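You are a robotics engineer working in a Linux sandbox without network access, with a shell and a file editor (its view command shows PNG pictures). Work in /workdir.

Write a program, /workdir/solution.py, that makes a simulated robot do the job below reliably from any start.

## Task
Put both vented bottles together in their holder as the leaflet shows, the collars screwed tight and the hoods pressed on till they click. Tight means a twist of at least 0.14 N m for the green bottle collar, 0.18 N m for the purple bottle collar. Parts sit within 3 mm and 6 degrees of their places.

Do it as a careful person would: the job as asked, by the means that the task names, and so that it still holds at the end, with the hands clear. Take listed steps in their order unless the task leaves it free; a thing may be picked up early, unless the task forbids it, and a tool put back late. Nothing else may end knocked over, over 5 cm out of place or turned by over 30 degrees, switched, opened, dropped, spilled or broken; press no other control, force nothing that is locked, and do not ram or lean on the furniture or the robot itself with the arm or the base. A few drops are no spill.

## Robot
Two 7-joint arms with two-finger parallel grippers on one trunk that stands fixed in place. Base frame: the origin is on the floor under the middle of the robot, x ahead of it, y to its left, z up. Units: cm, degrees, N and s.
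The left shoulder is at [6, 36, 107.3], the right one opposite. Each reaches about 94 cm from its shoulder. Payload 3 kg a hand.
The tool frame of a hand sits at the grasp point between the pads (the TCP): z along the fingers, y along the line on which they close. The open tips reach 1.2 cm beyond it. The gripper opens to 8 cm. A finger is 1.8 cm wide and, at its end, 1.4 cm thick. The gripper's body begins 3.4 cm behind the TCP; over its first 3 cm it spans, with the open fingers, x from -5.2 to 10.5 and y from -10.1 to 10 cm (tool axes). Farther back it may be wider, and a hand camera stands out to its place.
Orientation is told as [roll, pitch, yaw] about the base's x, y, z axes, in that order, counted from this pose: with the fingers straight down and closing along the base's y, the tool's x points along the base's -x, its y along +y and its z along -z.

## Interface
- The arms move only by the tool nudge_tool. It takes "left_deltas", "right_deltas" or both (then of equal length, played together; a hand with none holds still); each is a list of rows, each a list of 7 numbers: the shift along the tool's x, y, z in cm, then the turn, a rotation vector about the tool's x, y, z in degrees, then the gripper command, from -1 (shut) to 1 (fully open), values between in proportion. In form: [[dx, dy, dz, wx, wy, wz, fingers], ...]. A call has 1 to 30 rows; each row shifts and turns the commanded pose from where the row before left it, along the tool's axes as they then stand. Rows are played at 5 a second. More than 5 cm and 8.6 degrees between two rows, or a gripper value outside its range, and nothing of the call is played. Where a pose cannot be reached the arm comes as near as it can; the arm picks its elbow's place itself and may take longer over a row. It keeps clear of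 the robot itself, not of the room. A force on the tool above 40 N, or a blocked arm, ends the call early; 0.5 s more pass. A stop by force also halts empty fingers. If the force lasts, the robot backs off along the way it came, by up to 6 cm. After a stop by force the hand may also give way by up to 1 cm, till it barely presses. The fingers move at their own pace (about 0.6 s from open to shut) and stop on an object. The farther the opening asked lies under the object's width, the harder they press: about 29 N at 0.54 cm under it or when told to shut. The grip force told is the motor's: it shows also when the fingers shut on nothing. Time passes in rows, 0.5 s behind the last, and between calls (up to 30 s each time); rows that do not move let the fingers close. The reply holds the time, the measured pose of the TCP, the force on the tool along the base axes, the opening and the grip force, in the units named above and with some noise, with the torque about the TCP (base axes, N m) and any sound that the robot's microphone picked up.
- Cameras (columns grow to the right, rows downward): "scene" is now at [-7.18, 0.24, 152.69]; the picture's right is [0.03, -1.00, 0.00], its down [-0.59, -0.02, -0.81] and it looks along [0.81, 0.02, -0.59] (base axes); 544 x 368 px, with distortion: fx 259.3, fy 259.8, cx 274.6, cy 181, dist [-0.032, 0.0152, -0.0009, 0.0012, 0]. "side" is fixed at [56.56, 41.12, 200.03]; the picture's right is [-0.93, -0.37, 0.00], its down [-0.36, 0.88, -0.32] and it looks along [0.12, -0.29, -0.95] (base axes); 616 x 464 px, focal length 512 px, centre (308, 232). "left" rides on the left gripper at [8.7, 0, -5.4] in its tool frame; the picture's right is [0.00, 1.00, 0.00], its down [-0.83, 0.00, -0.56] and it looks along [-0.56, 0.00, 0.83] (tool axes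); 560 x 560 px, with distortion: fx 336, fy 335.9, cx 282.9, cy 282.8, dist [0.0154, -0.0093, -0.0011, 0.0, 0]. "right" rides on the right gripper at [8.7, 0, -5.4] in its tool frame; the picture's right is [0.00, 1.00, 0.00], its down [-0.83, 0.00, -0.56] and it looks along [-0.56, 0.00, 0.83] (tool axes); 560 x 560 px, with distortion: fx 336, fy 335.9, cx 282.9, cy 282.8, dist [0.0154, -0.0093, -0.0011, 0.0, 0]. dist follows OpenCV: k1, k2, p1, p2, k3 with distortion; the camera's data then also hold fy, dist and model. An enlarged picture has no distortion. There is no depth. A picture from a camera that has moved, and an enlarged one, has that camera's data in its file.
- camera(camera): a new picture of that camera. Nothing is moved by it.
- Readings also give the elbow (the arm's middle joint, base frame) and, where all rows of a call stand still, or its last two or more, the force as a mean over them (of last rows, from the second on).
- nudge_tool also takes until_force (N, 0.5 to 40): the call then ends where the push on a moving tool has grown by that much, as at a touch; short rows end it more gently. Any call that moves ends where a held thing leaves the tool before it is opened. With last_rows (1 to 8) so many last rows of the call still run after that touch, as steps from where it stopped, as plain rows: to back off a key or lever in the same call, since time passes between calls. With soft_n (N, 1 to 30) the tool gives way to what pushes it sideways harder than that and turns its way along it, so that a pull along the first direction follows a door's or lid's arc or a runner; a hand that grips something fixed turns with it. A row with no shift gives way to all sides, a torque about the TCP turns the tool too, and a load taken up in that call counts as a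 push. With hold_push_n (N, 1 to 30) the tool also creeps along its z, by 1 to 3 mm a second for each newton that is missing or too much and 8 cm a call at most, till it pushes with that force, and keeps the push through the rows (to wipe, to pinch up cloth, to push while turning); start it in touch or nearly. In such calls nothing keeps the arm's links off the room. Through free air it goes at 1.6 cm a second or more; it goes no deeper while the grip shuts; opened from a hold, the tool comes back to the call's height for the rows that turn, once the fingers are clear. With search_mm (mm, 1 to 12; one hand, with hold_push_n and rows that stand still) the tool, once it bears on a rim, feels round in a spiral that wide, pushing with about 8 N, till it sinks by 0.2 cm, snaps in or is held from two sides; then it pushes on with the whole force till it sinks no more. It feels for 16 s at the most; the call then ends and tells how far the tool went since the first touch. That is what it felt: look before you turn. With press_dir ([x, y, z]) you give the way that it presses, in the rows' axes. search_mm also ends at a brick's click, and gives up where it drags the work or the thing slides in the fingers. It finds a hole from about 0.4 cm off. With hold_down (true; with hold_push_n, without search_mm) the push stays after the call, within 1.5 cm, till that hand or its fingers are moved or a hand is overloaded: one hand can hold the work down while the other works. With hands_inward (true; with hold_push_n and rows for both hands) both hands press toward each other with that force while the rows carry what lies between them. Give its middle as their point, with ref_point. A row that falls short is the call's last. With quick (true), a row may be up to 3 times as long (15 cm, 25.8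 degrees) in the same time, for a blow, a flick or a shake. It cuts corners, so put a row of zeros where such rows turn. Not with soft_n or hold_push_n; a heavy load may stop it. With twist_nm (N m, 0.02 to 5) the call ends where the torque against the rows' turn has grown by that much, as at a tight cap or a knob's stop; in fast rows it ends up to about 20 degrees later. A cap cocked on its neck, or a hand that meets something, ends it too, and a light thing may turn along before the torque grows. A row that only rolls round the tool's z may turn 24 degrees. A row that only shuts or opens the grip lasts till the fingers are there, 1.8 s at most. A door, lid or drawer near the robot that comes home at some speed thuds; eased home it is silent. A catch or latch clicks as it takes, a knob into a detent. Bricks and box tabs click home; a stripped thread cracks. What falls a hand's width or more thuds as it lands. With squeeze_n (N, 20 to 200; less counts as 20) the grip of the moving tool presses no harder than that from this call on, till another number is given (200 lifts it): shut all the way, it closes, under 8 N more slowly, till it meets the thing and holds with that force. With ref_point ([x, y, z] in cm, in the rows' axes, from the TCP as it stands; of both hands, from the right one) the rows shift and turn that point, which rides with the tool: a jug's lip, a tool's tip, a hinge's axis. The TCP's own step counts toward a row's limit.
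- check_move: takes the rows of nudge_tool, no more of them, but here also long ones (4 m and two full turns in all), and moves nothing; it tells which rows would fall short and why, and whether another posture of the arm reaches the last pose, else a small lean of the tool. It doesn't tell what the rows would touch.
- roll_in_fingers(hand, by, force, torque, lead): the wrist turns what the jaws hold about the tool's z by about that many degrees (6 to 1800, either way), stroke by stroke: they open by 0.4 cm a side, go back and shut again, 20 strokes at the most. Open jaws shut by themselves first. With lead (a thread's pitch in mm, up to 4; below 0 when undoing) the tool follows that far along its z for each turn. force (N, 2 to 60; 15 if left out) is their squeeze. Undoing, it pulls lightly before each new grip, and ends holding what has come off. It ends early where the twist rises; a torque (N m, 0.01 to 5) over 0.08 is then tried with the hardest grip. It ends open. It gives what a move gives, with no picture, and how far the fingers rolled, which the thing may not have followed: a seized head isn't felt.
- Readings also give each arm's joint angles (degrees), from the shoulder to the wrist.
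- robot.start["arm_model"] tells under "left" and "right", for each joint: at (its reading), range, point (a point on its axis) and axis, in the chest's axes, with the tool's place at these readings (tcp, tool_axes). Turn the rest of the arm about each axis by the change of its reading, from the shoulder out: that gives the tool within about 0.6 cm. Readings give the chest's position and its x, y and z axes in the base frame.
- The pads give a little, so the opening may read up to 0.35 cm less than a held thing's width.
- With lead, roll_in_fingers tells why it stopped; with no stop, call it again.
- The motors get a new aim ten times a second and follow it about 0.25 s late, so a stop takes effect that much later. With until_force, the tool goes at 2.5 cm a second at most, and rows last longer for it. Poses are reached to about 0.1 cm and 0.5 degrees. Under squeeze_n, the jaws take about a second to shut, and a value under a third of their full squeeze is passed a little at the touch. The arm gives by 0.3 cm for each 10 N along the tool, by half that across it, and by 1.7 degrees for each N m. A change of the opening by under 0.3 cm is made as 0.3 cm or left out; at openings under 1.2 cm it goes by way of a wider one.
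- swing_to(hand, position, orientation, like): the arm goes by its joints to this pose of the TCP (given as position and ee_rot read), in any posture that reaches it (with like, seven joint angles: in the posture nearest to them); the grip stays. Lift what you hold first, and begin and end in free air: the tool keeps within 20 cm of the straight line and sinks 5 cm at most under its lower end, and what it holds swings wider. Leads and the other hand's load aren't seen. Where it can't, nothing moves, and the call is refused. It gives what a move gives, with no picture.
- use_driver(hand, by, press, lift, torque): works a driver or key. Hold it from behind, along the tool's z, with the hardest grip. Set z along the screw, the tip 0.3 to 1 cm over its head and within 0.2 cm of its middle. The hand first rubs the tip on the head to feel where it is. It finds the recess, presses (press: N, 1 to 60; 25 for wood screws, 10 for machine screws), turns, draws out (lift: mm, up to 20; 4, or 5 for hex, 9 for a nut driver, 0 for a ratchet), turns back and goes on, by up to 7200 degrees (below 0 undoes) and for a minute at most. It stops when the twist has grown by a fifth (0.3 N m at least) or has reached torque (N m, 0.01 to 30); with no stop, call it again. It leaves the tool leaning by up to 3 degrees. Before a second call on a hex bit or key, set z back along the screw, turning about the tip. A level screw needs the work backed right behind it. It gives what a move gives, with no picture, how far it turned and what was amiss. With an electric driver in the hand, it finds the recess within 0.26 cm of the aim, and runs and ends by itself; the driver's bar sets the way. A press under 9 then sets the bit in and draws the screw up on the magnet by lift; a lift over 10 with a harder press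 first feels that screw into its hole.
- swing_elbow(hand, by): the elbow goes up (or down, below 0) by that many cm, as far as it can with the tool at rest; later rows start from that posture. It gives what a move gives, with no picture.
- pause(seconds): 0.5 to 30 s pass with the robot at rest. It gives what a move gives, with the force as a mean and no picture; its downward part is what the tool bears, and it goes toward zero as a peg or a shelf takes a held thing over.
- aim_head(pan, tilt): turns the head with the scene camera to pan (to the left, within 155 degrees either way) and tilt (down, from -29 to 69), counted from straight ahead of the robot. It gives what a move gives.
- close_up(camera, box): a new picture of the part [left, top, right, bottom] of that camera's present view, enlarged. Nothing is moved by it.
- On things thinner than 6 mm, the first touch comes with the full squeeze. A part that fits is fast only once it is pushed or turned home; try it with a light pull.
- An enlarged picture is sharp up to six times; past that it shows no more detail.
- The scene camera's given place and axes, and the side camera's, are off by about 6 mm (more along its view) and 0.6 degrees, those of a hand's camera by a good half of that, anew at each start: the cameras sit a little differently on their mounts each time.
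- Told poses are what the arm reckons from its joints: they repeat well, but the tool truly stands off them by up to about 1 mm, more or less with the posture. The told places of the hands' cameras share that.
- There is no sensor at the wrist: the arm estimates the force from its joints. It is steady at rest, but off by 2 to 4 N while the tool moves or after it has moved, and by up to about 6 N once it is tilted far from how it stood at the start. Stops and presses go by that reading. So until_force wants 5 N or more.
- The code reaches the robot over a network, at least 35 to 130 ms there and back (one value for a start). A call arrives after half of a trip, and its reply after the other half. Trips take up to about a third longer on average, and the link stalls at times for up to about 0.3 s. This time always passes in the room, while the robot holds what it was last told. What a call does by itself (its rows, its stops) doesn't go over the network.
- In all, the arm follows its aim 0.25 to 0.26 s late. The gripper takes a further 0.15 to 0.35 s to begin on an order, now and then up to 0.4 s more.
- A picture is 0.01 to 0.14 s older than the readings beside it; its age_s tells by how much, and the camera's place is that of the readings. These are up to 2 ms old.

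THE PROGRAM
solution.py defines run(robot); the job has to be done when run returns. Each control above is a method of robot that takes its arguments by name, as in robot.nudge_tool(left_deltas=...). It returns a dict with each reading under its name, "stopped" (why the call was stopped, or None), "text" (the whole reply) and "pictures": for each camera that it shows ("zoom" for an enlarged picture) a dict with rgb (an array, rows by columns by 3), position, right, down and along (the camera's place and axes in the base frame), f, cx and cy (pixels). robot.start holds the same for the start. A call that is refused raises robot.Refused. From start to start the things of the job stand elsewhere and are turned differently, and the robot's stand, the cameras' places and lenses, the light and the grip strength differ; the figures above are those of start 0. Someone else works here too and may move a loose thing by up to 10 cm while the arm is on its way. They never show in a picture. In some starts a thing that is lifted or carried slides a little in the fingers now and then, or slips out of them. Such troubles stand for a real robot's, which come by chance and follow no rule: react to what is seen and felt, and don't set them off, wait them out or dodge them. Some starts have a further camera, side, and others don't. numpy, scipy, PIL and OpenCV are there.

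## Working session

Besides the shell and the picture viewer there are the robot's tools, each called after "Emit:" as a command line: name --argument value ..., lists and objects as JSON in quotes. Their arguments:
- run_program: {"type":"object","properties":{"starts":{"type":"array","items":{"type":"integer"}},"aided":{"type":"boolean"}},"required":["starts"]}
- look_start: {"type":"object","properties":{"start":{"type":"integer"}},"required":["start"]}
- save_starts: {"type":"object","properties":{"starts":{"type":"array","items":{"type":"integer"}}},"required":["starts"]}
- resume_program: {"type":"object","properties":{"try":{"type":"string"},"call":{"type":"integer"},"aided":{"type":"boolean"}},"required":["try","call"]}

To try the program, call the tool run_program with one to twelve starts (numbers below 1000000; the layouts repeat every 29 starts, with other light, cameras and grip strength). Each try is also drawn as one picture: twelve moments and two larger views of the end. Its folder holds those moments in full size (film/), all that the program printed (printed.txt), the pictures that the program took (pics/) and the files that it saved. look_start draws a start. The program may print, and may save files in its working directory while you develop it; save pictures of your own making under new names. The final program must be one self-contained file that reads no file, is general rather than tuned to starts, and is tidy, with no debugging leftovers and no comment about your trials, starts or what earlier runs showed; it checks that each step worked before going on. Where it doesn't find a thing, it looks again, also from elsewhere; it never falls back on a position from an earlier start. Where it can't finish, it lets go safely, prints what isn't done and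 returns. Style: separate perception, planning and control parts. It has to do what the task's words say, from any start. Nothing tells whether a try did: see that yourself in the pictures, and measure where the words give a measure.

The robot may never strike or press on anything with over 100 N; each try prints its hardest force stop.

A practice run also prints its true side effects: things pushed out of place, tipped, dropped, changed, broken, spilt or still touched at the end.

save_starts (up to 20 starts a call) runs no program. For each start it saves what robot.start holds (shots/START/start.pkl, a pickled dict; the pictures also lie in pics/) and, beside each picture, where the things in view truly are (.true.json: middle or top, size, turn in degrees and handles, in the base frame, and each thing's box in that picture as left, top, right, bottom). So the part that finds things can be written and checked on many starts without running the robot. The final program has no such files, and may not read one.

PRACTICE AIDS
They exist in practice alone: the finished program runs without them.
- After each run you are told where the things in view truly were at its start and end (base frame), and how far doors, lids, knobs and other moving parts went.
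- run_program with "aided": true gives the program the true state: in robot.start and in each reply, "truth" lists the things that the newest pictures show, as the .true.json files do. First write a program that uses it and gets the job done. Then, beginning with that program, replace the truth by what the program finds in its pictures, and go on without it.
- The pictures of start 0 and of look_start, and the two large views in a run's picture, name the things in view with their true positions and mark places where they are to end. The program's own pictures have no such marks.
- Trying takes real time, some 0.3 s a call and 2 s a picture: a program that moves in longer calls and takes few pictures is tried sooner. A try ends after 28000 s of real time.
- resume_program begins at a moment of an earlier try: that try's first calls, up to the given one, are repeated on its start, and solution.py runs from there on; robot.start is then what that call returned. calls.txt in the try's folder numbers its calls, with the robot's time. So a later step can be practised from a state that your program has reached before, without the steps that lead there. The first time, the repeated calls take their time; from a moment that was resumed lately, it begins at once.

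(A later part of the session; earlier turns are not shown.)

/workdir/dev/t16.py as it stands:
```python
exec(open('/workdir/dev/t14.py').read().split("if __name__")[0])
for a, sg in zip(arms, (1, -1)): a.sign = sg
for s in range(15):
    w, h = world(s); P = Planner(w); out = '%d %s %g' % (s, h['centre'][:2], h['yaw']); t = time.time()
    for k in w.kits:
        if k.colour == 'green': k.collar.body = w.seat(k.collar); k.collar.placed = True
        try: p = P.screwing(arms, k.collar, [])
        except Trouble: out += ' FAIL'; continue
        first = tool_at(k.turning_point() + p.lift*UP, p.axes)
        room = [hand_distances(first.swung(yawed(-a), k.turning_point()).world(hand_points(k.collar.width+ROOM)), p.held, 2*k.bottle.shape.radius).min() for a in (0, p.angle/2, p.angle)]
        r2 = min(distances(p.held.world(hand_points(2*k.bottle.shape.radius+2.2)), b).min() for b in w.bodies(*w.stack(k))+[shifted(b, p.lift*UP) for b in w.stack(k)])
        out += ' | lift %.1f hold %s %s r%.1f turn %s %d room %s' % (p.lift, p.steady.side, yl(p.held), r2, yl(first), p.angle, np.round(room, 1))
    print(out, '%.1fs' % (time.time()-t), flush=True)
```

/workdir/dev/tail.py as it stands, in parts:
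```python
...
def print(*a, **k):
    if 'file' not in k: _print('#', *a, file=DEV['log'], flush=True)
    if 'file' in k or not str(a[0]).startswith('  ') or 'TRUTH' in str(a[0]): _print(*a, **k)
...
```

```bash
cd /workdir && ls runs/002_start0 runs/002_start0/pics runs/003_start0/pics | head -60; cat dev/t14.py; python dev/t18.py; python dev/t16.py
```

```text
runs/002_start0:
calls.txt
film
film.png
pics
printed.txt
solution.py

runs/002_start0/pics:
000_left.json
000_left.png
000_right.json
000_right.png
000_scene.json
000_scene.png
000_side.json
000_side.png
001_zoom.json
001_zoom.png
002_zoom.json
002_zoom.png
003_zoom.json
003_zoom.png
004_zoom.json
004_zoom.png
005_zoom.json
005_zoom.png
006_zoom.json
006_zoom.png
007_zoom.json
007_zoom.png
008_zoom.json
008_zoom.png

runs/003_start0/pics:
000_left.json
000_left.png
000_right.json
000_right.png
000_scene.json
000_scene.png
000_side.json
000_side.png
002_left.json
002_left.png
004_left.json
004_left.png
005_zoom.json
005_zoom.png
006_zoom.json
006_zoom.png
007_zoom.json
007_zoom.png
008_zoom.json
008_zoom.png
009_zoom.json
009_zoom.png
011_right.json
011_right.png
013_zoom.json
exec(open('/workdir/dev/lib.py').read())
import time, json
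class Ar:
    def __init__(s, sg): s.shoulder = np.array([6, 36*sg, 107.3]); s.side = 'LR'[sg < 0]
arms = [Ar(1), Ar(-1)]
def yl(p): return '%.0f/%.0f' % (np.degrees(np.arctan2(*heading(p)[1::-1])), 180 - angle_between(p.axis, UP))
def world(s):
    T = {}
    for f in glob.glob(f'/workdir/shots/{s}/pics/*.true.json'):
        j = json.load(open(f)); j = j if isinstance(j, list) else j['things']
        for t in j: T[t['name']] = t
    w = World(); h = T['twin bottle holder']; w.holder = true_body(HOLDER, h)
    for k, side in zip(w.kits, ('right', 'left')):
        k.rack = true_body(k.rack_shape, T[NAMES[side]['rack']])
        for p in k.parts:
            if p.kind == 'hood' or p.name == 'green collar': p.body = true_body(p.shape, T[NAMES[side][p.kind]])
            else: p.body = w.seat(p); p.placed = True
    return w, h
if __name__ == '__main__':
  for s in range(15):
    w, h = world(s); P = Planner(w); kit = w.kits[0]; collar = kit.collar; bottle = kit.bottle.body
    out = '%d %s %g' % (s, h['centre'][:2], h['yaw'])
    hand = hand_points(collar.width + ROOM)
    TG = {(a.side, lean): P.turning_grips(a, collar, lean) for a in arms for lean in range(0, 31, 5)}
    TP = {k: np.array([p.world(hand) for p in v[0]]) for k, v in TG.items()}
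    for z, lean in ((8.0, 66), (8.4, 69)):
        opts = []
        for steady, turner in (arms, arms[::-1]):
            for yaw in range(-45, 91, 5):
                pose = backed(Body(None, [*bottle.middle[:2], 91 + z], attitude(yaw, lean)), 0.9)
                m = P.merits(steady, [backed(pose, b) for b in (0, 3, 7, 11)], 2*(bottle.shape.radius+ROOM), w.bodies()).min()
                if m <= 0: continue
                for tl in range(0, 31, 5):
                    poses, merits = TG[turner.side, tl]; ok = merits > 0
                    if not ok.any(): continue
                    room = np.full(len(ok), -1.0); room[ok] = hand_distances(TP[turner.side, tl][ok], pose, 4.6).min(1)
                    me, p, ang = P.best_stroke(poses, np.where(room > 0.3, merits + 3*np.minimum(room, 1.2), -1) * ok)
                    if me > 0:
                        i = poses.index(p); j = i - ang//5
                        opts.append((me + m, 'hold %s %s m%.1f turn %s %d room %.1f m%.1f' % (steady.side, yl(pose), m, yl(p), ang, room[j:i+1].min(), merits[j:i+1].min())))
        out += ' | ' + (max(opts)[1] if opts else 'FAIL')
    print(out, flush=True)
8 84 [76.51 20.61 91.4 ] [72.33 28.59 90.99] -89.55647731508911
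0 -1.0 8.5 reach 7.3 -85:0.1rac -70:0.1rac -55:-0.2bot -40:-0.1bot -25:-0.1bot -10:-0.3bot 5:0.1rac 20:0.1rac 35:0.1rac 50:-0.6bot 65:-0.6bot 80:0.1rac 95:0.1rac
5 -1.0 8.5 reach 9.2 -85:-0.0rac -70:-0.0rac -55:0.1rac -40:-0.1bot -25:-0.0bot -10:-0.8bot 5:-0.0rac 20:-0.0rac 35:-0.0rac 50:-1.2bot 65:-1.2bot 80:-0.0rac 95:-0.0rac
10 -1.0 8.5 reach 11.1 -85:-0.1rac -70:-0.1rac -55:0.1rac -40:-0.1bot -25:-0.1bot -10:-0.9bot 5:-0.1rac 20:-0.1rac 35:-0.1rac 50:-1.7bot 65:-1.8bot 80:0.0rac 95:-0.1rac
15 -1.0 8.5 reach 12.9 -85:-0.1rac -70:-0.1rac -55:-0.2hoo -40:-0.2hoo -25:-0.1bot -10:-0.9bot 5:-0.5bot 20:-0.0rac 35:-0.1rac 50:-2.1bot 65:-2.2bot 80:0.0rac 95:-0.1rac
20 -1.0 8.5 reach 14.6 -85:-0.1rac -70:-0.2rac -55:-1.2hoo -40:-1.2hoo -25:-0.1bot -10:-0.9bot 5:-1.2bot 20:0.0rac 35:-0.2rac 50:-2.3bot 65:-2.6bot 80:0.0rac 95:-0.2rac
30 -1.0 8.5 reach 17.6 -85:-0.1rac -70:-0.2rac -55:-1.9hoo -40:-1.9hoo -25:-0.1rac -10:-0.9bot 5:-2.4bot 20:-0.4hoo 35:-0.4bot 50:-2.3bot 65:-2.6bot 80:-0.6bot 95:-0.1rac
4 64 [75.9  20.75 91.23] [71.65 28.68 90.82] -88.9354806718256
0 -1.0 -1.0 reach 7.9 -85:0.1rac -70:0.1rac -55:0.1rac -40:0.1rac -25:0.1rac -10:-2.3bot 5:-1.9bot 20:-2.1bot 35:-1.3bot 50:0.1rac 65:0.1rac 80:-0.5bot 95:-2.2bot
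5 3.8 6.8 reach 9.8 -85:-0.0rac -70:-0.0rac -55:0.1rac -40:0.1rac -25:0.0rac -10:-1.8bot 5:-2.0bot 20:-2.2bot 35:-2.1bot 50:0.1rac 65:0.0rac 80:-0.5bot 95:-2.3bot
10 4.7 7.5 reach 11.7 -85:-0.0rac -70:-0.1rac -55:0.1rac -40:0.2rac -25:0.0rac -10:-1.3bot 5:-2.0bot 20:-2.1bot 35:-2.6bot 50:-0.4bot 65:-0.0rac 80:-0.5bot 95:-2.3bot
15 -1.0 7.5 reach 13.5 -85:-0.0rac -70:-0.1rac -55:-0.3hoo -40:-0.3hoo -25:0.0rac -10:-0.7bot 5:-2.0bot 20:-2.2bot 35:-2.6bot 50:-1.2bot 65:-0.0rac 80:-0.5bot 95:-2.3bot
20 -1.0 7.5 reach 15.2 -85:-0.1rac -70:-0.2rac -55:-1.2hoo -40:-1.2hoo -25:-0.0rac -10:-0.1bot 5:-2.0bot 20:-2.2bot 35:-2.6bot 50:-1.9bot 65:-0.1rac 80:-0.6ven 95:-2.3bot
30 -1.0 7.6 reach 18.2 -85:-0.1rac -70:-0.2rac -55:-1.9hoo -40:-1.9hoo -25:-0.1rac -10:-0.1tea 5:-1.5bot 20:-2.1bot 35:-2.6bot 50:-2.6bot 65:-1.1bot 80:-2.0bot 95:-2.3bot
3 61 [74.5  19.69 91.39] [70.71 27.83 90.98] -92.33117982159527
0 -1.0 -1.0 reach 9.0 -85:0.1rac -70:0.1rac -55:0.1rac -40:0.1rac -25:0.1rac -10:-0.0bot 5:0.1rac 20:0.1rac 35:0.0bot 50:0.1rac 65:0.1rac 80:0.1rac 95:-0.3bot
5 3.7 6.3 reach 10.9 -85:0.0rac -70:-0.0rac -55:0.1rac -40:0.1rac -25:-0.0rac -10:-0.0rac 5:-0.0rac 20:-0.0rac 35:-0.5bot 50:0.1rac 65:-0.0rac 80:0.0rac 95:-0.9bot
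10 4.9 7.3 reach 12.8 -85:0.0rac -70:-0.1rac -55:0.1rac -40:0.1rac -25:-0.1rac -10:-0.0rac 5:-0.1rac 20:0.0rac 35:-0.7bot 50:0.1rac 65:-0.1rac 80:0.0rac 95:-1.5bot
15 -1.0 7.4 reach 14.6 -85:-0.0rac -70:-0.1rac -55:-0.2hoo -40:-0.2hoo -25:-0.1rac -10:-0.0rac 5:-0.0rac 20:-0.0rac 35:-0.8bot 50:-0.1bot 65:-0.1rac 80:0.0rac 95:-1.9bot
20 -1.0 7.4 reach 16.3 -85:-0.0rac -70:-0.2rac -55:-1.2hoo -40:-1.2hoo -25:-0.1rac -10:-0.0rac 5:-0.0rac 20:-0.0rac 35:-0.8bot 50:-0.8bot 65:-0.2rac 80:-0.0rac 95:-2.3bot
30 -1.0 7.4 reach 19.3 -85:-0.0rac -70:-0.3rac -55:-1.9hoo -40:-1.9hoo -25:-0.2rac -10:-0.1tea 5:-0.2tea 20:-0.4hoo 35:-0.8bot 50:-2.0bot 65:-0.3rac 80:-0.2bot 95:-2.6bot
0 [75.0, 1.8] -65 | lift 2.2 hold L 25/74 r1.0 turn 60/5 15 room [1.  1.3 1.5] | lift 0.0 hold R 25/74 r1.0 turn 60/0 75 room [1.4 3.  1.1] 2.7s
1 [76.9, 2.7] -85 | lift 2.2 hold L 20/74 r1.1 turn 50/5 25 room [1.2 1.5 1.5] | lift 0.0 hold R 5/74 r1.0 turn 35/10 65 room [1.5 1.3 1.2] 2.6s
2 [73.3, 3.1] -98 | lift 0.0 hold L 25/69 r1.1 turn 50/0 25 room [0.7 0.6 0.6] | lift 0.0 hold R -10/74 r1.0 turn 25/0 75 room [1.4 3.  1.1] 2.1s
3 [78.8, 1.5] -74 | lift 2.2 hold L 20/74 r1.1 turn 45/10 15 room [0.7 0.6 0.5] | lift 0.0 hold R -15/74 r1.0 turn 15/10 65 room [1.5 1.3 1.2] 2.4s
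4 [78.1, 4.7] -87 | lift 2.2 hold L 25/74 r1.1 turn 60/10 35 room [0.9 0.6 0.6] | lift 0.0 hold R 0/74 r1.0 turn 30/10 65 room [1.5 1.3 1.2] 2.5s
5 [74.4, 2.9] -92 | lift 0.0 hold L 25/69 r1.1 turn 50/0 20 room [0.7 0.6 0.6] | lift 0.0 hold R -5/74 r1.0 turn 30/0 75 room [1.4 3.  1.1] 1.9s
6 [78.6, 2.3] -91 | lift 2.2 hold L 25/74 r1.1 turn 60/10 40 room [0.9 0.6 0.5] | lift 0.0 hold R -15/74 r1.0 turn 10/10 60 room [1.4 1.3 1.2] 2.4s
7 [76.6, 4.2] -103 | lift 2.2 hold L 20/74 r1.1 turn 50/5 40 room [1.2 1.5 1.5] | lift 0.0 hold R -15/74 r1.0 turn 15/10 65 room [1.5 1.3 1.2] 2.7s
8 [70.1, 4.4] -84 | lift 0.0 hold R 40/69 r1.1 turn 65/0 25 room [0.7 0.6 0.6] | lift 0.0 hold R 5/74 r1.0 turn 40/0 75 room [1.4 3.  1.1] 2.1s
9 [78.6, 2.8] -99 | lift 2.2 hold L 15/74 r1.1 turn 45/5 30 room [1.2 1.5 1.5] | lift 0.0 hold R -15/74 r1.0 turn 10/10 60 room [1.4 1.3 1.2] 2.4s
10 [71.3, -1.0] -92 | lift 0.0 hold L 20/69 r1.1 turn 45/0 15 room [0.7 0.6 0.6] | lift 0.0 hold R -5/74 r1.0 turn 30/0 75 room [1.4 3.  1.1] 2.0s
11 [72.0, 3.4] -95 | lift 0.0 hold R 45/69 r0.9 turn 70/0 45 room [0.7 0.6 0.6] | lift 0.0 hold R -5/74 r1.0 turn 30/0 75 room [1.4 3.  1.1] 2.0s
12 [76.1, 2.2] -87 | lift 2.2 hold L 25/74 r1.1 turn 55/5 30 room [1.2 1.5 1.5] | lift 0.0 hold R -10/74 r1.0 turn 25/5 70 room [1.3 2.3 1.3] 2.7s
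13 [70.3, 5.2] -86 | lift 0.0 hold R 55/69 r1.1 turn 80/0 45 room [0.7 0.6 0.6] | lift 0.0 hold R 5/74 r1.0 turn 40/0 75 room [1.4 3.  1.1] 2.1s
14 [69.2, 4.4] -101 | lift 0.0 hold R 40/69 r1.1 turn 65/0 45 room [0.7 0.6 0.6] | lift 0.0 hold R -10/74 r1.0 turn 25/0 75 room [1.4 3.  1.1] 2.2s
```

```bash
cd /workdir && python - <<'E'
import cv2,glob
for f in sorted(glob.glob('runs/003_start0/pics/*zoom.png')): print(f, cv2.imread(f).shape)
ims=[cv2.resize(cv2.imread(f),(420,315)) for f in sorted(glob.glob('runs/003_start0/pics/*zoom.png'))[:6]]
import numpy as np
cv2.imwrite('dev/out/s.png', np.vstack([np.hstack(ims[:3]),np.hstack(ims[3:6])]))
E
```

```text
runs/003_start0/pics/005_zoom.png (560, 560, 3)
runs/003_start0/pics/006_zoom.png (560, 560, 3)
runs/003_start0/pics/007_zoom.png (560, 560, 3)
runs/003_start0/pics/008_zoom.png (560, 560, 3)
runs/003_start0/pics/009_zoom.png (560, 560, 3)
runs/003_start0/pics/013_zoom.png (560, 560, 3)
runs/003_start0/pics/014_zoom.png (560, 560, 3)
runs/003_start0/pics/015_zoom.png (560, 560, 3)
runs/003_start0/pics/016_zoom.png (560, 560, 3)
runs/003_start0/pics/017_zoom.png (560, 560, 3)
runs/003_start0/pics/021_zoom.png (560, 560, 3)
runs/003_start0/pics/025_zoom.png (371, 544, 3)
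runs/003_start0/pics/027_zoom.png (371, 544, 3)
runs/003_start0/pics/036_zoom.png (371, 544, 3)
```

View /workdir/dev/out/s.png

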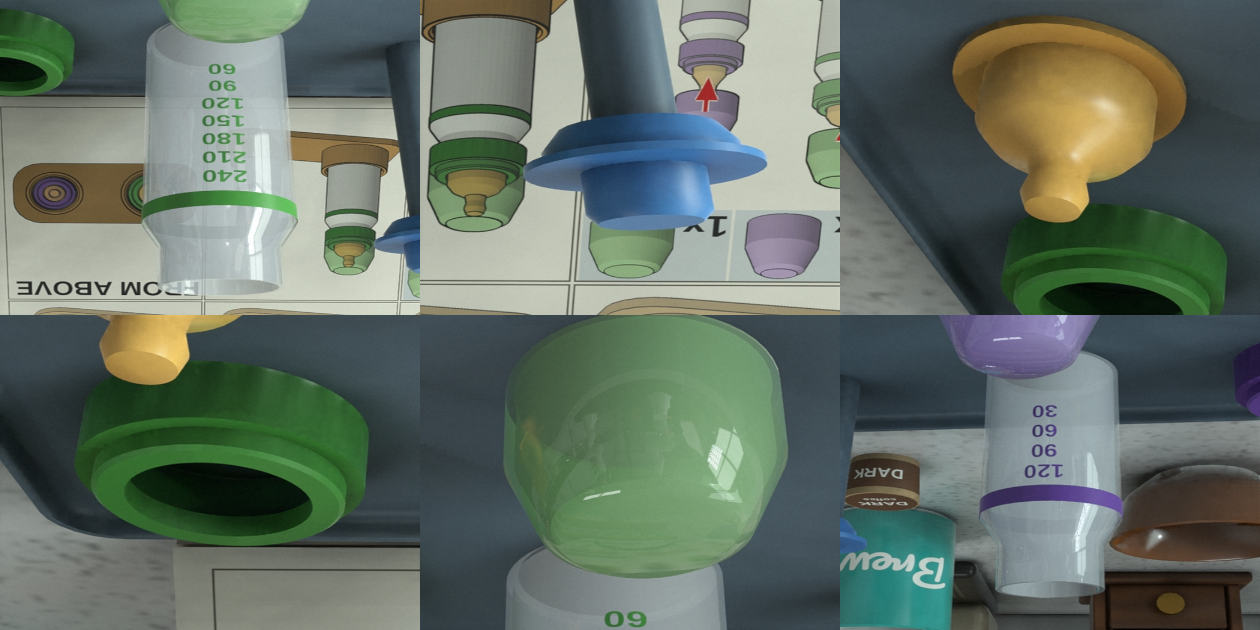

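```bash
cd /workdir && python - <<'E'
import cv2,glob,numpy as np
fs=sorted(glob.glob('runs/002_start0/pics/*zoom.png'))
for f in fs: print(f, cv2.imread(f).shape)
ims=[cv2.resize(cv2.imread(f),(400,300)) for f in fs]
cv2.imwrite('dev/out/s.png', np.vstack([np.hstack(ims[:4]),np.hstack(ims[4:8])]))
E
```

```text
runs/002_start0/pics/001_zoom.png (371, 544, 3)
runs/002_start0/pics/002_zoom.png (464, 616, 3)
runs/002_start0/pics/003_zoom.png (560, 560, 3)
runs/002_start0/pics/004_zoom.png (560, 560, 3)
runs/002_start0/pics/005_zoom.png (560, 560, 3)
runs/002_start0/pics/006_zoom.png (371, 544, 3)
runs/002_start0/pics/007_zoom.png (371, 544, 3)
runs/002_start0/pics/008_zoom.png (371, 544, 3)
```

View /workdir/dev/out/s.png

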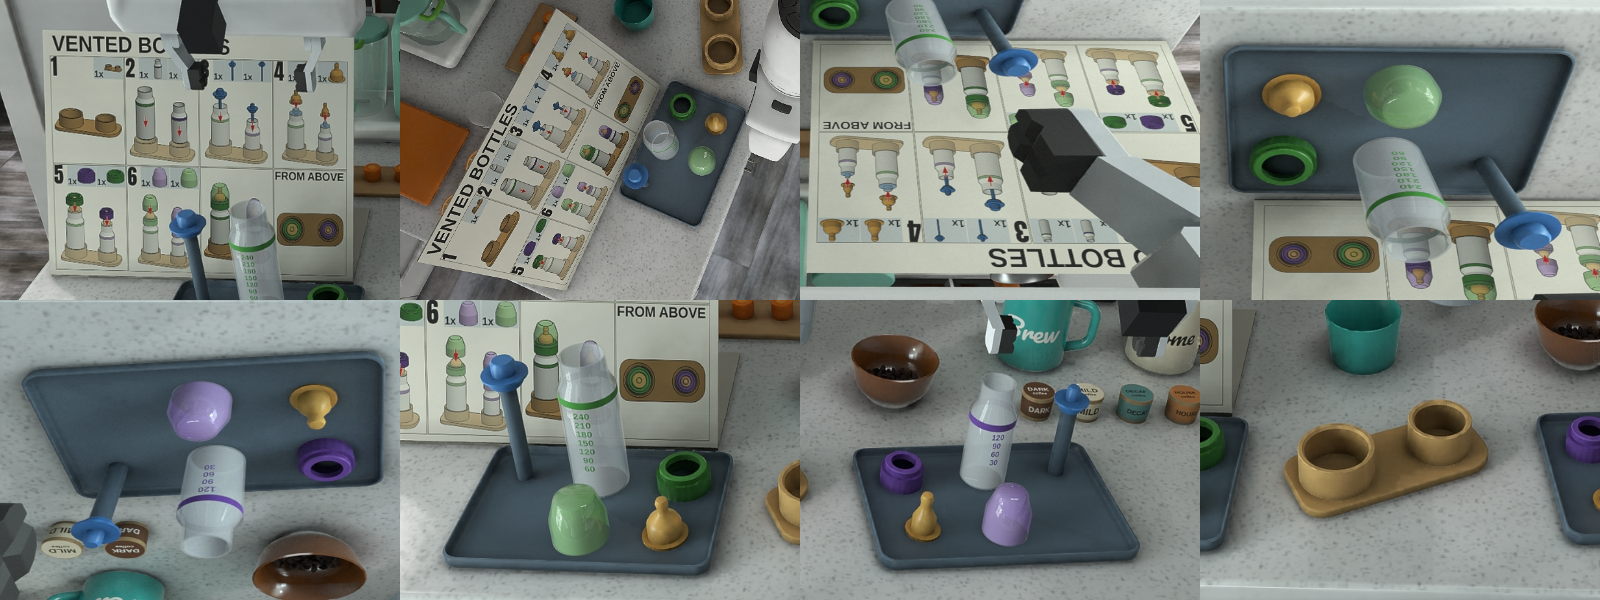

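```bash
cd /workdir && grep -l "hold_push_n" dev/x*.py runs/*/solution.py | head -20; for i in 4 5 6 7 8 9; do echo "== x$i"; head -c 900 dev/x$i.py; done; for r in 006 007 008 009 010 011 012 013 014 015 016; do echo "== $r"; head -c 600 runs/${r}_*/printed.txt; done
```

```text
runs/005_start1/solution.py
runs/009_start1/solution.py
runs/010_start1/solution.py
runs/011_start1/solution.py
runs/012_start1/solution.py
runs/013_start1/solution.py
runs/014_start1/solution.py
runs/015_start1/solution.py
runs/016_start1/solution.py
runs/017_start2/solution.py
runs/017_start3/solution.py
runs/017_start4/solution.py
runs/017_start5/solution.py
runs/017_start6/solution.py
runs/017_start7/solution.py
runs/019_start0/solution.py
runs/019_start3/solution.py
runs/020_start3/solution.py
runs/021_start0/solution.py
runs/021_start3/solution.py
== x4

def run(robot):
    robot = Spy(robot); col = 'purple'
    class A(Arm):
        def __init__(s, side): s.robot, s.side, s.readings, s.fingers, s.load = robot, side, robot.start, 0.4, None
    arm, hold = A('right'), A('left'); robot.camera(camera='right'); hold.readings = arm.readings = robot.nudge_tool(right_deltas=[[0]*6+[0.4]])
    job = Job.__new__(Job)
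    def rel():
        T = DEV['truth']; c, b = T[TRUE_NAMES[col+' collar']]['yaw'], T[TRUE_NAMES[col+' bottle']]['yaw']
        return '%g/%g' % ((c-b) % 360, b)
    c = np.array(DEV['truth'][TRUE_NAMES[col+' collar']]['centre'])
    arm.go(Body(None, [c[0], c[1], 103.35], attitude(70, 0)), within=0.1)
    arm.open_to(0, squeeze_n=60)
    arm.go(Body(None, [c[0], c[1], 107.5], attitude(70, 0)), Body(None, [62, -4, 112], attitude(70, 0)), Body(None, [58, -4, 122], attitude(70, 0)), within=0.1)
    robot.camera(camera='right')
    b == x5

def run(robot):
    robot = Spy(robot); col = 'purple'
    class A(Arm):
        def __init__(s, side): s.robot, s.side, s.readings, s.fingers, s.load = robot, side, robot.start, 0.4, None
    arm, hold = A('right'), A('left'); robot.camera(camera='right'); hold.readings = arm.readings = robot.nudge_tool(right_deltas=[[0]*6+[0.4]])
    job = Job.__new__(Job)
    def rel():
        T = DEV['truth']; c, b = T[TRUE_NAMES[col+' collar']]['yaw'], T[TRUE_NAMES[col+' bottle']]['yaw']
        return '%g t%g' % ((c-b) % 360, (T[TRUE_NAMES[col+' teat']]['yaw']-b) % 360)
    c = np.array(DEV['truth'][TRUE_NAMES[col+' collar']]['centre'])
    arm.go(Body(None, [c[0], c[1], 103.35], attitude(70, 0)), within=0.1)
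    arm.open_to(0, squeeze_n=60)
    arm.go(Body(None, [c[0], c[1], 107.5], attitude(70, 0)), Body(None, [62, -4, 112], attitude(70, 0)), Body(None, [58, -4, 122], attitude(70, 0)), within=0== x6

def run(robot):
    robot = Spy(robot); col = 'purple'
    class A(Arm):
        def __init__(s, side): s.robot, s.side, s.readings, s.fingers, s.load = robot, side, robot.start, -1, None
    arm, hold = A('right'), A('left'); robot.camera(camera='right'); hold.readings = arm.readings = robot.nudge_tool(right_deltas=[[0]*6+[-1]])
    job = Job.__new__(Job)
    def rel():
        T = DEV['truth']; c, b = T[TRUE_NAMES[col+' collar']], T[TRUE_NAMES[col+' bottle']]
        return '%g z%.1f' % ((c['yaw']-b['yaw']) % 360, c['foot_top_z'][0]-b['foot_top_z'][1])
    class Col: hold = 0; body = None
    def series(tag, n, angle, push=None, stop=9):
        _print('\n' + tag, end=': '); Col.body = Body(None, arm.pose.place)
        for k in range(n):
            if angle > 0: job.stroke(arm, Col, angle, 1.5, push=push)
            else: arm.play([[0,0,0,0,0,angle/2]]*2)
            hold.readings == x7

def run(robot):
    robot = Spy(robot); col = 'purple'
    class A(Arm):
        def __init__(s, side): s.robot, s.side, s.readings, s.fingers, s.load = robot, side, robot.start, -1, None
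    arm, hold = A('right'), A('left'); robot.camera(camera='right'); hold.readings = arm.readings = robot.nudge_tool(right_deltas=[[0]*6+[-1]])
    job = Job.__new__(Job)
    def rel():
        T = DEV['truth']; c, b = T[TRUE_NAMES[col+' collar']], T[TRUE_NAMES[col+' bottle']]
        return '%g z%.1f' % ((c['yaw']-b['yaw']) % 360, c['foot_top_z'][0]-b['foot_top_z'][1])
    class Col: hold = 0; body = None
    def series(tag, n, angle, push=None, stop=9):
        _print('\n' + tag, end=': '); Col.body = Body(None, arm.pose.place)
        for k in range(n):
            if angle > 0: job.stroke(arm, Col, angle, 1.5, push=push)
            else: arm.play([[0,0,0,0,0,angle/2]]*2)
            hold.readings == x8

def run(robot):
    robot = Spy(robot); col = 'purple'
    class A(Arm):
        def __init__(s, side): s.robot, s.side, s.readings, s.fingers, s.load = robot, side, robot.start, -1, None
    arm, hold = A('right'), A('left'); robot.camera(camera='right'); hold.readings = arm.readings = robot.nudge_tool(right_deltas=[[0]*6+[-1]])
    job = Job.__new__(Job)
    def rel():
        T = DEV['truth']; c, b = T[TRUE_NAMES[col+' collar']], T[TRUE_NAMES[col+' bottle']]
        return '%g z%.1f' % ((c['yaw']-b['yaw']) % 360, c['foot_top_z'][0]-b['foot_top_z'][1])
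    class Col: hold = 0; body = None
    def series(tag, n, angle, push=None, stop=9):
        _print('\n' + tag, end=': '); Col.body = Body(None, arm.pose.place)
        for k in range(n):
            if angle > 0: job.stroke(arm, Col, angle, 1.5, push=push)
            else: arm.play([[0,0,0,0,0,angle/2]]*2)
            hold.readings == x9

def run(robot):
    robot = Spy(robot); col = 'purple'
    class A(Arm):
        def __init__(s, side): s.robot, s.side, s.readings, s.fingers, s.load = robot, side, robot.start, -1, None
    arm, hold = A('right'), A('left'); robot.camera(camera='right'); hold.readings = arm.readings = robot.nudge_tool(right_deltas=[[0]*6+[-1]])
    job = Job.__new__(Job)
    def rel():
        T = DEV['truth']; c, b = T[TRUE_NAMES[col+' collar']], T[TRUE_NAMES[col+' bottle']]
        return '%g z%.1f' % ((c['yaw']-b['yaw']) % 360, c['foot_top_z'][0]-b['foot_top_z'][1])
    class Col: hold = 0; body = None
    def series(tag, n, angle, push=None, stop=9):
        _print('\n' + tag, end=': '); Col.body = Body(None, arm.pose.place)
        for k in range(n):
            if angle > 0: job.stroke(arm, Col, angle, 1.5, push=push)
            else: arm.play([[0,0,0,0,0,angle/2]]*2)
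            hold.readings == 006
 t 5.1 left [55.02, 16.03, 120.03] [0.3, -56.0, -90.2] F [-0.6, 1.1, 1.4] T [0.09, 0.18, 0.1] w 8.0 0.0
== 007
grip t 8.6 right [76.91, -22.77, 101.66] [0.3, -24.9, 0.0] F [0.5, 1.2, 0.7] T [-0.1, 0.13, -0.05] w 3.23 20.7
   off [ -0.06   0.03 -10.06] tilt 0
   err [0.05 0.1  0.06]
  stopped: stopped in row 8 (right hand): the force on the tool changed by as much as was asked; the commanded pose now l
down t 15.4 right [77.3, -2.42, 104.32] [-0.1, -25.4, 25.0] F [0.7, 0.2, 0.0] T [-0.12, 0.13, -0.14] w 3.21 20.3
   short 2.1899999999999977
   T [77.4, -2.4, 99.3] 1 -54.0 [94.0, 104.6]
   released short vented bottle [77.4, -2.4, 97.0] 0 -54.0 [91.8, 102.3]
grip t 27.7 left [74.76, 33.18, 104.5] [-0.1, == 008
   settle [-0.04 -0.05  0.03] [0.06 0.07 0.24]
   settle [-0.05  0.   -0.08] [ 0.13  0.01 -0.26]
   settle [ 0.05  0.01 -0.01] [ 0.06  0.07 -0.26]
grip t 95.0 right [67.98, -16.52, 93.35] [0.2, -25.3, 49.7] F [0.9, 2.1, 0.6] T [-0.16, 0.15, -0.18] w 2.15 2.9
   off [-0.03  0.04 -1.61] tilt 0
   settle [ 0.06 -0.05 -0.03] [-0.02 -0.21 -0.08]
   settle [-0.04  0.04 -0.03] [-0.01  0.34 -0.07]
   settle [-0.01 -0.04  0.  ] [-0.02 -0.21 -0.08]
down t 106.2 right [77.39, -2.54, 104.16] [0.1, -25.1, 55.0] F [0.1, 0.4, 5.3] T [-0.15, 0.34, -0.24] w 2.15 3.0
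   short -0.21999999999999886
   T [77.5, -2== 009
grip t 148.0 left [74.68, 24.03, 93.48] [-0.5, -25.2, -9.9] F [1.0, -2.1, 23.1] T [-0.87, 0.58, 0.03] w 5.22 34.9
   off [ 0.11 -0.01 -1.91] tilt 1
  stopped: stopped in row 16 (left hand): the force on the tool changed by as much as was asked; the commanded pose now l
down t 160.5 left [76.17, 7.72, 106.73] [-0.1, -25.1, 10.4] F [0.9, 2.5, 1.9] T [-0.17, 0.25, 0.01] w 5.22 34.2
   short 0.1500000000000199
   T [76.3, 7.7, 105.7] 1 -159.0 [104.6, 106.9]
   T collar [76.3, 7.7] y-159 t1 104.6 | bottle [76.3, 7.8] y-116 t1 91.8 | teat [76.3, 7.8] y-163 t1 105.5 | holder [76.9, 2.7] y-84 t0 91.0
== 010
grip t 178.8 left [76.17, 7.66, 106.71] [-0.2, -24.9, 10.2] F [-0.3, 3.2, 3.5] T [-0.11, 0.26, -0.16] w 5.28 35.1
spin t 183.0 left [76.29, 7.88, 106.63] [0.0, -25.0, -64.9] F [-0.1, 2.7, 10.1] T [-0.02, 0.03, 0.02] w 5.28 35.3
   T collar [76.4, 7.6] y51 t0 104.5 | bottle [76.4, 7.7] y-124 t0 91.8 | teat [76.4, 7.5] y-173 t0 105.5 | holder [76.9, 2.7] y-84 t0 91.0
grip t 190.8 left [76.29, 7.57, 106.53] [-0.1, -24.7, 10.2] F [0.2, 1.9, 0.0] T [-0.18, 0.32, -0.15] w 5.28 34.8
spin t 195.1 left [76.36, 7.83, 106.4] [-0.4, -25.3, -64.4] F [0.0, 0.3, 9.6] T [0.13, 0.2, 0.06] w 5.28 34.4
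   T coll== 011
  stopped: stopped in row 6 (left hand): the torque grew by the amount asked; the commanded pose is now the measured one
  tw 0.1 yaw 11.8 F [0.6, 1.4, 0.5] T [-0.06, 0.26, 0.09] rel 41 bottle 136 holder -85 z 104.1
  tw 0.2 yaw -12.5 F [0.2, 1.3, 1.3] T [-0.12, 0.13, -0.04] rel 41 bottle 136 holder -85 z 104.1
  tw 0.3 yaw -36.2 F [1.1, 0.3, 1.6] T [0.06, 0.33, 0.0] rel 41 bottle 136 holder -85 z 104.1
push 10 yaw 19.9 F [-0.7, 2.0, 11.8] T [0.04, 0.38, -0.16] rel 42 bottle 136 holder -85 z 104.1
  stopped: stopped in row 2 (left hand): the torque grew by the amount asked; the commanded pose == 012
0 [(0.15, 0.07, 1), (0.12, -0.01, 1), (0.1, 0.0, 0), (0.08, -0.14, 0)] rel 41 bottle 136 holder -85 z 104.1
  stopped: stopped in row 3 (left hand): the torque grew by the amount asked; the commanded pose is now the measured one
5 [(0.22, 0.05, 2)] rel 37 bottle 108 holder -85 z 104.1
  stopped: stopped in row 3 (left hand): the torque grew by the amount asked; the commanded pose is now the measured one
10 [(0.3, -0.03, 11), (0.26, 0.05, 2)] rel 35 bottle 72 holder -85 z 104.1
  stopped: stopped in row 3 (left hand): the torque grew by the amount asked; the commanded pose is now the measured o== 013
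   > left hand out of reach, approached as far as the arm can: row 3 (row 3: the arm is stretched; short by 3.2 cm and 0.0 degrees)
Traceback (most recent call last):
  File "solution.py", line 146, in run
    h = 'left'; release(b, h, SET[h]['collar'], 5.4); home(b, h)
                ~~~~~~~^^^^^^^^^^^^^^^^^^^^^^^^^^^^^
  File "solution.py", line 128, in release
    b.go(h, ([*p== 014
grip t 459.9 right [75.28, -14.45, 93.38] [0.3, -25.1, 26.0] F [1.4, 0.3, -0.5] T [-0.23, 0.4, -0.05] w 4.26 35.1
   off [ 0.04 -0.05 -1.95] tilt 0
  stopped: stopped in row 16 (right hand): the force on the tool changed by as much as was asked; the commanded pose now 
down t 471.3 right [77.23, -2.81, 103.73] [0.1, -24.9, 85.1] F [0.0, 1.1, 1.3] T [-0.19, 0.21, -0.24] w 4.26 34.3
   short -0.0899999999999892
   T [77.3, -2.7, 102.7] 0 -107.0 [101.6, 103.8]
rel -51 bottle -56 holder -87 z 101.6 tilt 0
[0.9, 1.2, 7.5] [-0.13, 0.32, -0.12] rel -102 bottle -60 holder -87 z 101.5 tilt 0
[0.0, 2.7,== 015
  stopped: stopped in row 4 (right hand): the torque grew by the amount asked; the commanded pose is now the measured one
0 [(0.2, -0.11, 1, -0.13), (0.16, -0.13, 0, -0.22), (0.12, -0.21, 0, -0.22), (0.08, -0.23, 0, -0.23), (0.05, -0.22, 0, -0.12)] rel 21 bottle 41 holder -87 z 101.1 tilt 0
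  stopped: stopped in row 4 (right hand): the torque grew by the amount asked; the commanded pose is now the measured one
15 [(0.36, -0.14, 9, -0.11), (0.32, -0.13, 13, -0.06), (0.28, -0.15, 10, -0.26), (0.24, -0.18, 14, -0.04), (0.2, -0.27, 10, -0.2), (0.16, -0.18, 9, -0.12)] rel 21 bottle 4 holder -87 z 1== 016
rel 41 bottle 136 holder -85 z 104.1 tilt 0
 t 305.4 right [76.62, 7.74, 96.58] [-0.4, 78.1, -175.5] F [-0.8, 1.1, -0.5] T [-0.25, 0.25, -0.6] w 5.24 35.0
rel 41 bottle 136 holder -85 z 104.1 tilt 0
free -0.065 -0.075
gripped -0.178 rel 42 bottle 136 holder -85 z 104.1 tilt 0
-15.8 0.63 0.433 -1.45 rel 42 bottle 134 holder -85 z 104.1 tilt 0
-19.8 0.66 0.65 -1.31 rel 41 bottle 132 holder -85 z 104.1 tilt 0
-23.2 0.99 0.78 -1.27 rel 41 bottle 130 holder -85 z 104.1 tilt 0
-27.4 0.72 0.533 -1.15 rel 41 bottle 130 holder -85 z 104.1 tilt 0
-31.6 0.59 0.337 -1.25 rel 41 bottle 130 holder -85 z 104
```

```bash
cd /workdir && for r in $(ls runs | sed -n '28,62p'); do echo "== $r $(grep -c '' runs/$r/printed.txt)"; grep -m2 -E "^plan|Trouble|Not done|keeps clear|itself|LOCK" runs/$r/printed.txt | cut -c1-220; done; grep -n "def steadying_grip" -A28 dev/src_022/d_plan.py | head -60; cat dev/t13.py | head -40
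```

```text
== 021_start4 59
Trouble: the fingers did not shut on the purple teat
Trouble: the purple teat slipped out of the fingers
== 022_start0 3
== 022_start4 9
Trouble: the purple teat has been moved
Trouble: no hand can take the green collar
== 022_start5 3
== 023_start0 5
== 024_start5 5
== 025_start5 19
    raise Trouble("a pose was out of reach")
<run_path>.Trouble: a pose was out of reach
== 026_start5 7
== 027_start5 11
== 028_start5 16
== 029_start5 3
== 030_start5 3
== 031_start5 3
== 032_start5 5
== 033_start5 7
== 034_start5 11
== 035_start5 9
== 036_start5 10
== 037_start5 19
plan left 30 turn 55 35 2.2
Trouble: a pose was out of reach
== 038_start5 12
== 039_start5 11
plan left 25 turn 50 30 2.2
plan right 0 turn 35 75 0.0
== 040_start5 5
== 041_start5 8
== 042_start0 3
Trouble: the purple bottle does not go in
Not done: still holding
== 042_start1 3
Trouble: no hand can take the green vent
Not done: the green vent is not to be found
== 042_start10 4
Trouble: the purple teat slipped out of the fingers
Trouble: the purple teat slipped out of the fingers
== 042_start11 3
Trouble: the purple bottle does not go in
Not done: still holding
== 042_start13 14
plan right 55 turn 80 45 0.0
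LOCK purple hand 610 true 560
== 042_start2 11
plan left 25 turn 50 25 0.0
LOCK purple hand 582 true 550
== 042_start3 3
Trouble: the purple bottle does not go in
Not done: still holding
== 042_start4 7
plan left 25 turn 60 35 2.2
Trouble: a pose was out of reach
== 042_start6 4
Trouble: the hands have no room to tighten the purple collar
Trouble: the hands have no room to tighten the purple collar
== 042_start7 6
Trouble: the green teat slipped out of the fingers
plan left 25 turn 50 25 0.0
== 042_start8 3
Trouble: the purple bottle does not go in
Not done: still holding
== 042_start9 7
plan left 25 turn 50 35 2.2
Trouble: a pose was out of reach
exec(open('/workdir/dev/lib.py').read())
import time
class Ar:
    def __init__(s, sg): s.shoulder = np.array([6, 36*sg, 107.3]); s.side = 'LR'[sg < 0]
arms = [Ar(1), Ar(-1)]
def yl(p): return '%.0f/%.0f' % (np.degrees(np.arctan2(*heading(p)[1::-1])), 180 - angle_between(p.axis, UP))
for s in (0, 1, 2, 3, 4, 5, 6, 7, 8, 9, 10, 11, 12, 13, 14):
    import json
    T = {}
    for f in glob.glob(f'/workdir/shots/{s}/pics/*.true.json'):
        j = json.load(open(f)); j = j if isinstance(j, list) else j['things']
        for t in j: T[t['name']] = t
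    w = World(); h = T['twin bottle holder']; w.holder = true_body(HOLDER, h)
    for k, side in zip(w.kits, ('right', 'left')):
        k.rack = true_body(k.rack_shape, T[NAMES[side]['rack']])
        for p in k.parts:
            if p.kind == 'hood': p.body = true_body(p.shape, T[NAMES[side]['hood']])
            else: p.body = w.seat(p); p.placed = True
    out = '%d %s %g' % (s, h['centre'][:2], h['yaw']); P = Planner(w)
    for k in w.kits:
        t = time.time()
        a, p, ang = P.spin(arms, k.collar); out += ' | spin %s %s %d' % (a.side, yl(p), ang)
        try:
            st, held, tu, p, ang = P.tighten(arms, k.collar)
            room = [hand_distances(p.swung(yawed(-a), k.turning_point()).world(hand_points(k.collar.width+ROOM)), held, 5).min() for a in (0, ang/2, ang)]
            r2 = min(distances(held.world(hand_points(2*k.bottle.shape.radius+2.2)), b).min() for b in w.bodies(*w.stack(k))+[shifted(b, k.lift*UP) for b in w.stack(k)])
            out += ' hold %s %s sp%.1f r%.1f turn %s %d room %s' % (st.side, yl(held), spare_reach(st.shoulder, held), r2, yl(p), ang, np.round(room, 1))
        except Trouble as e: out += ' FAIL'
    print(out, '%.1fs' % (time.time()-t))
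```

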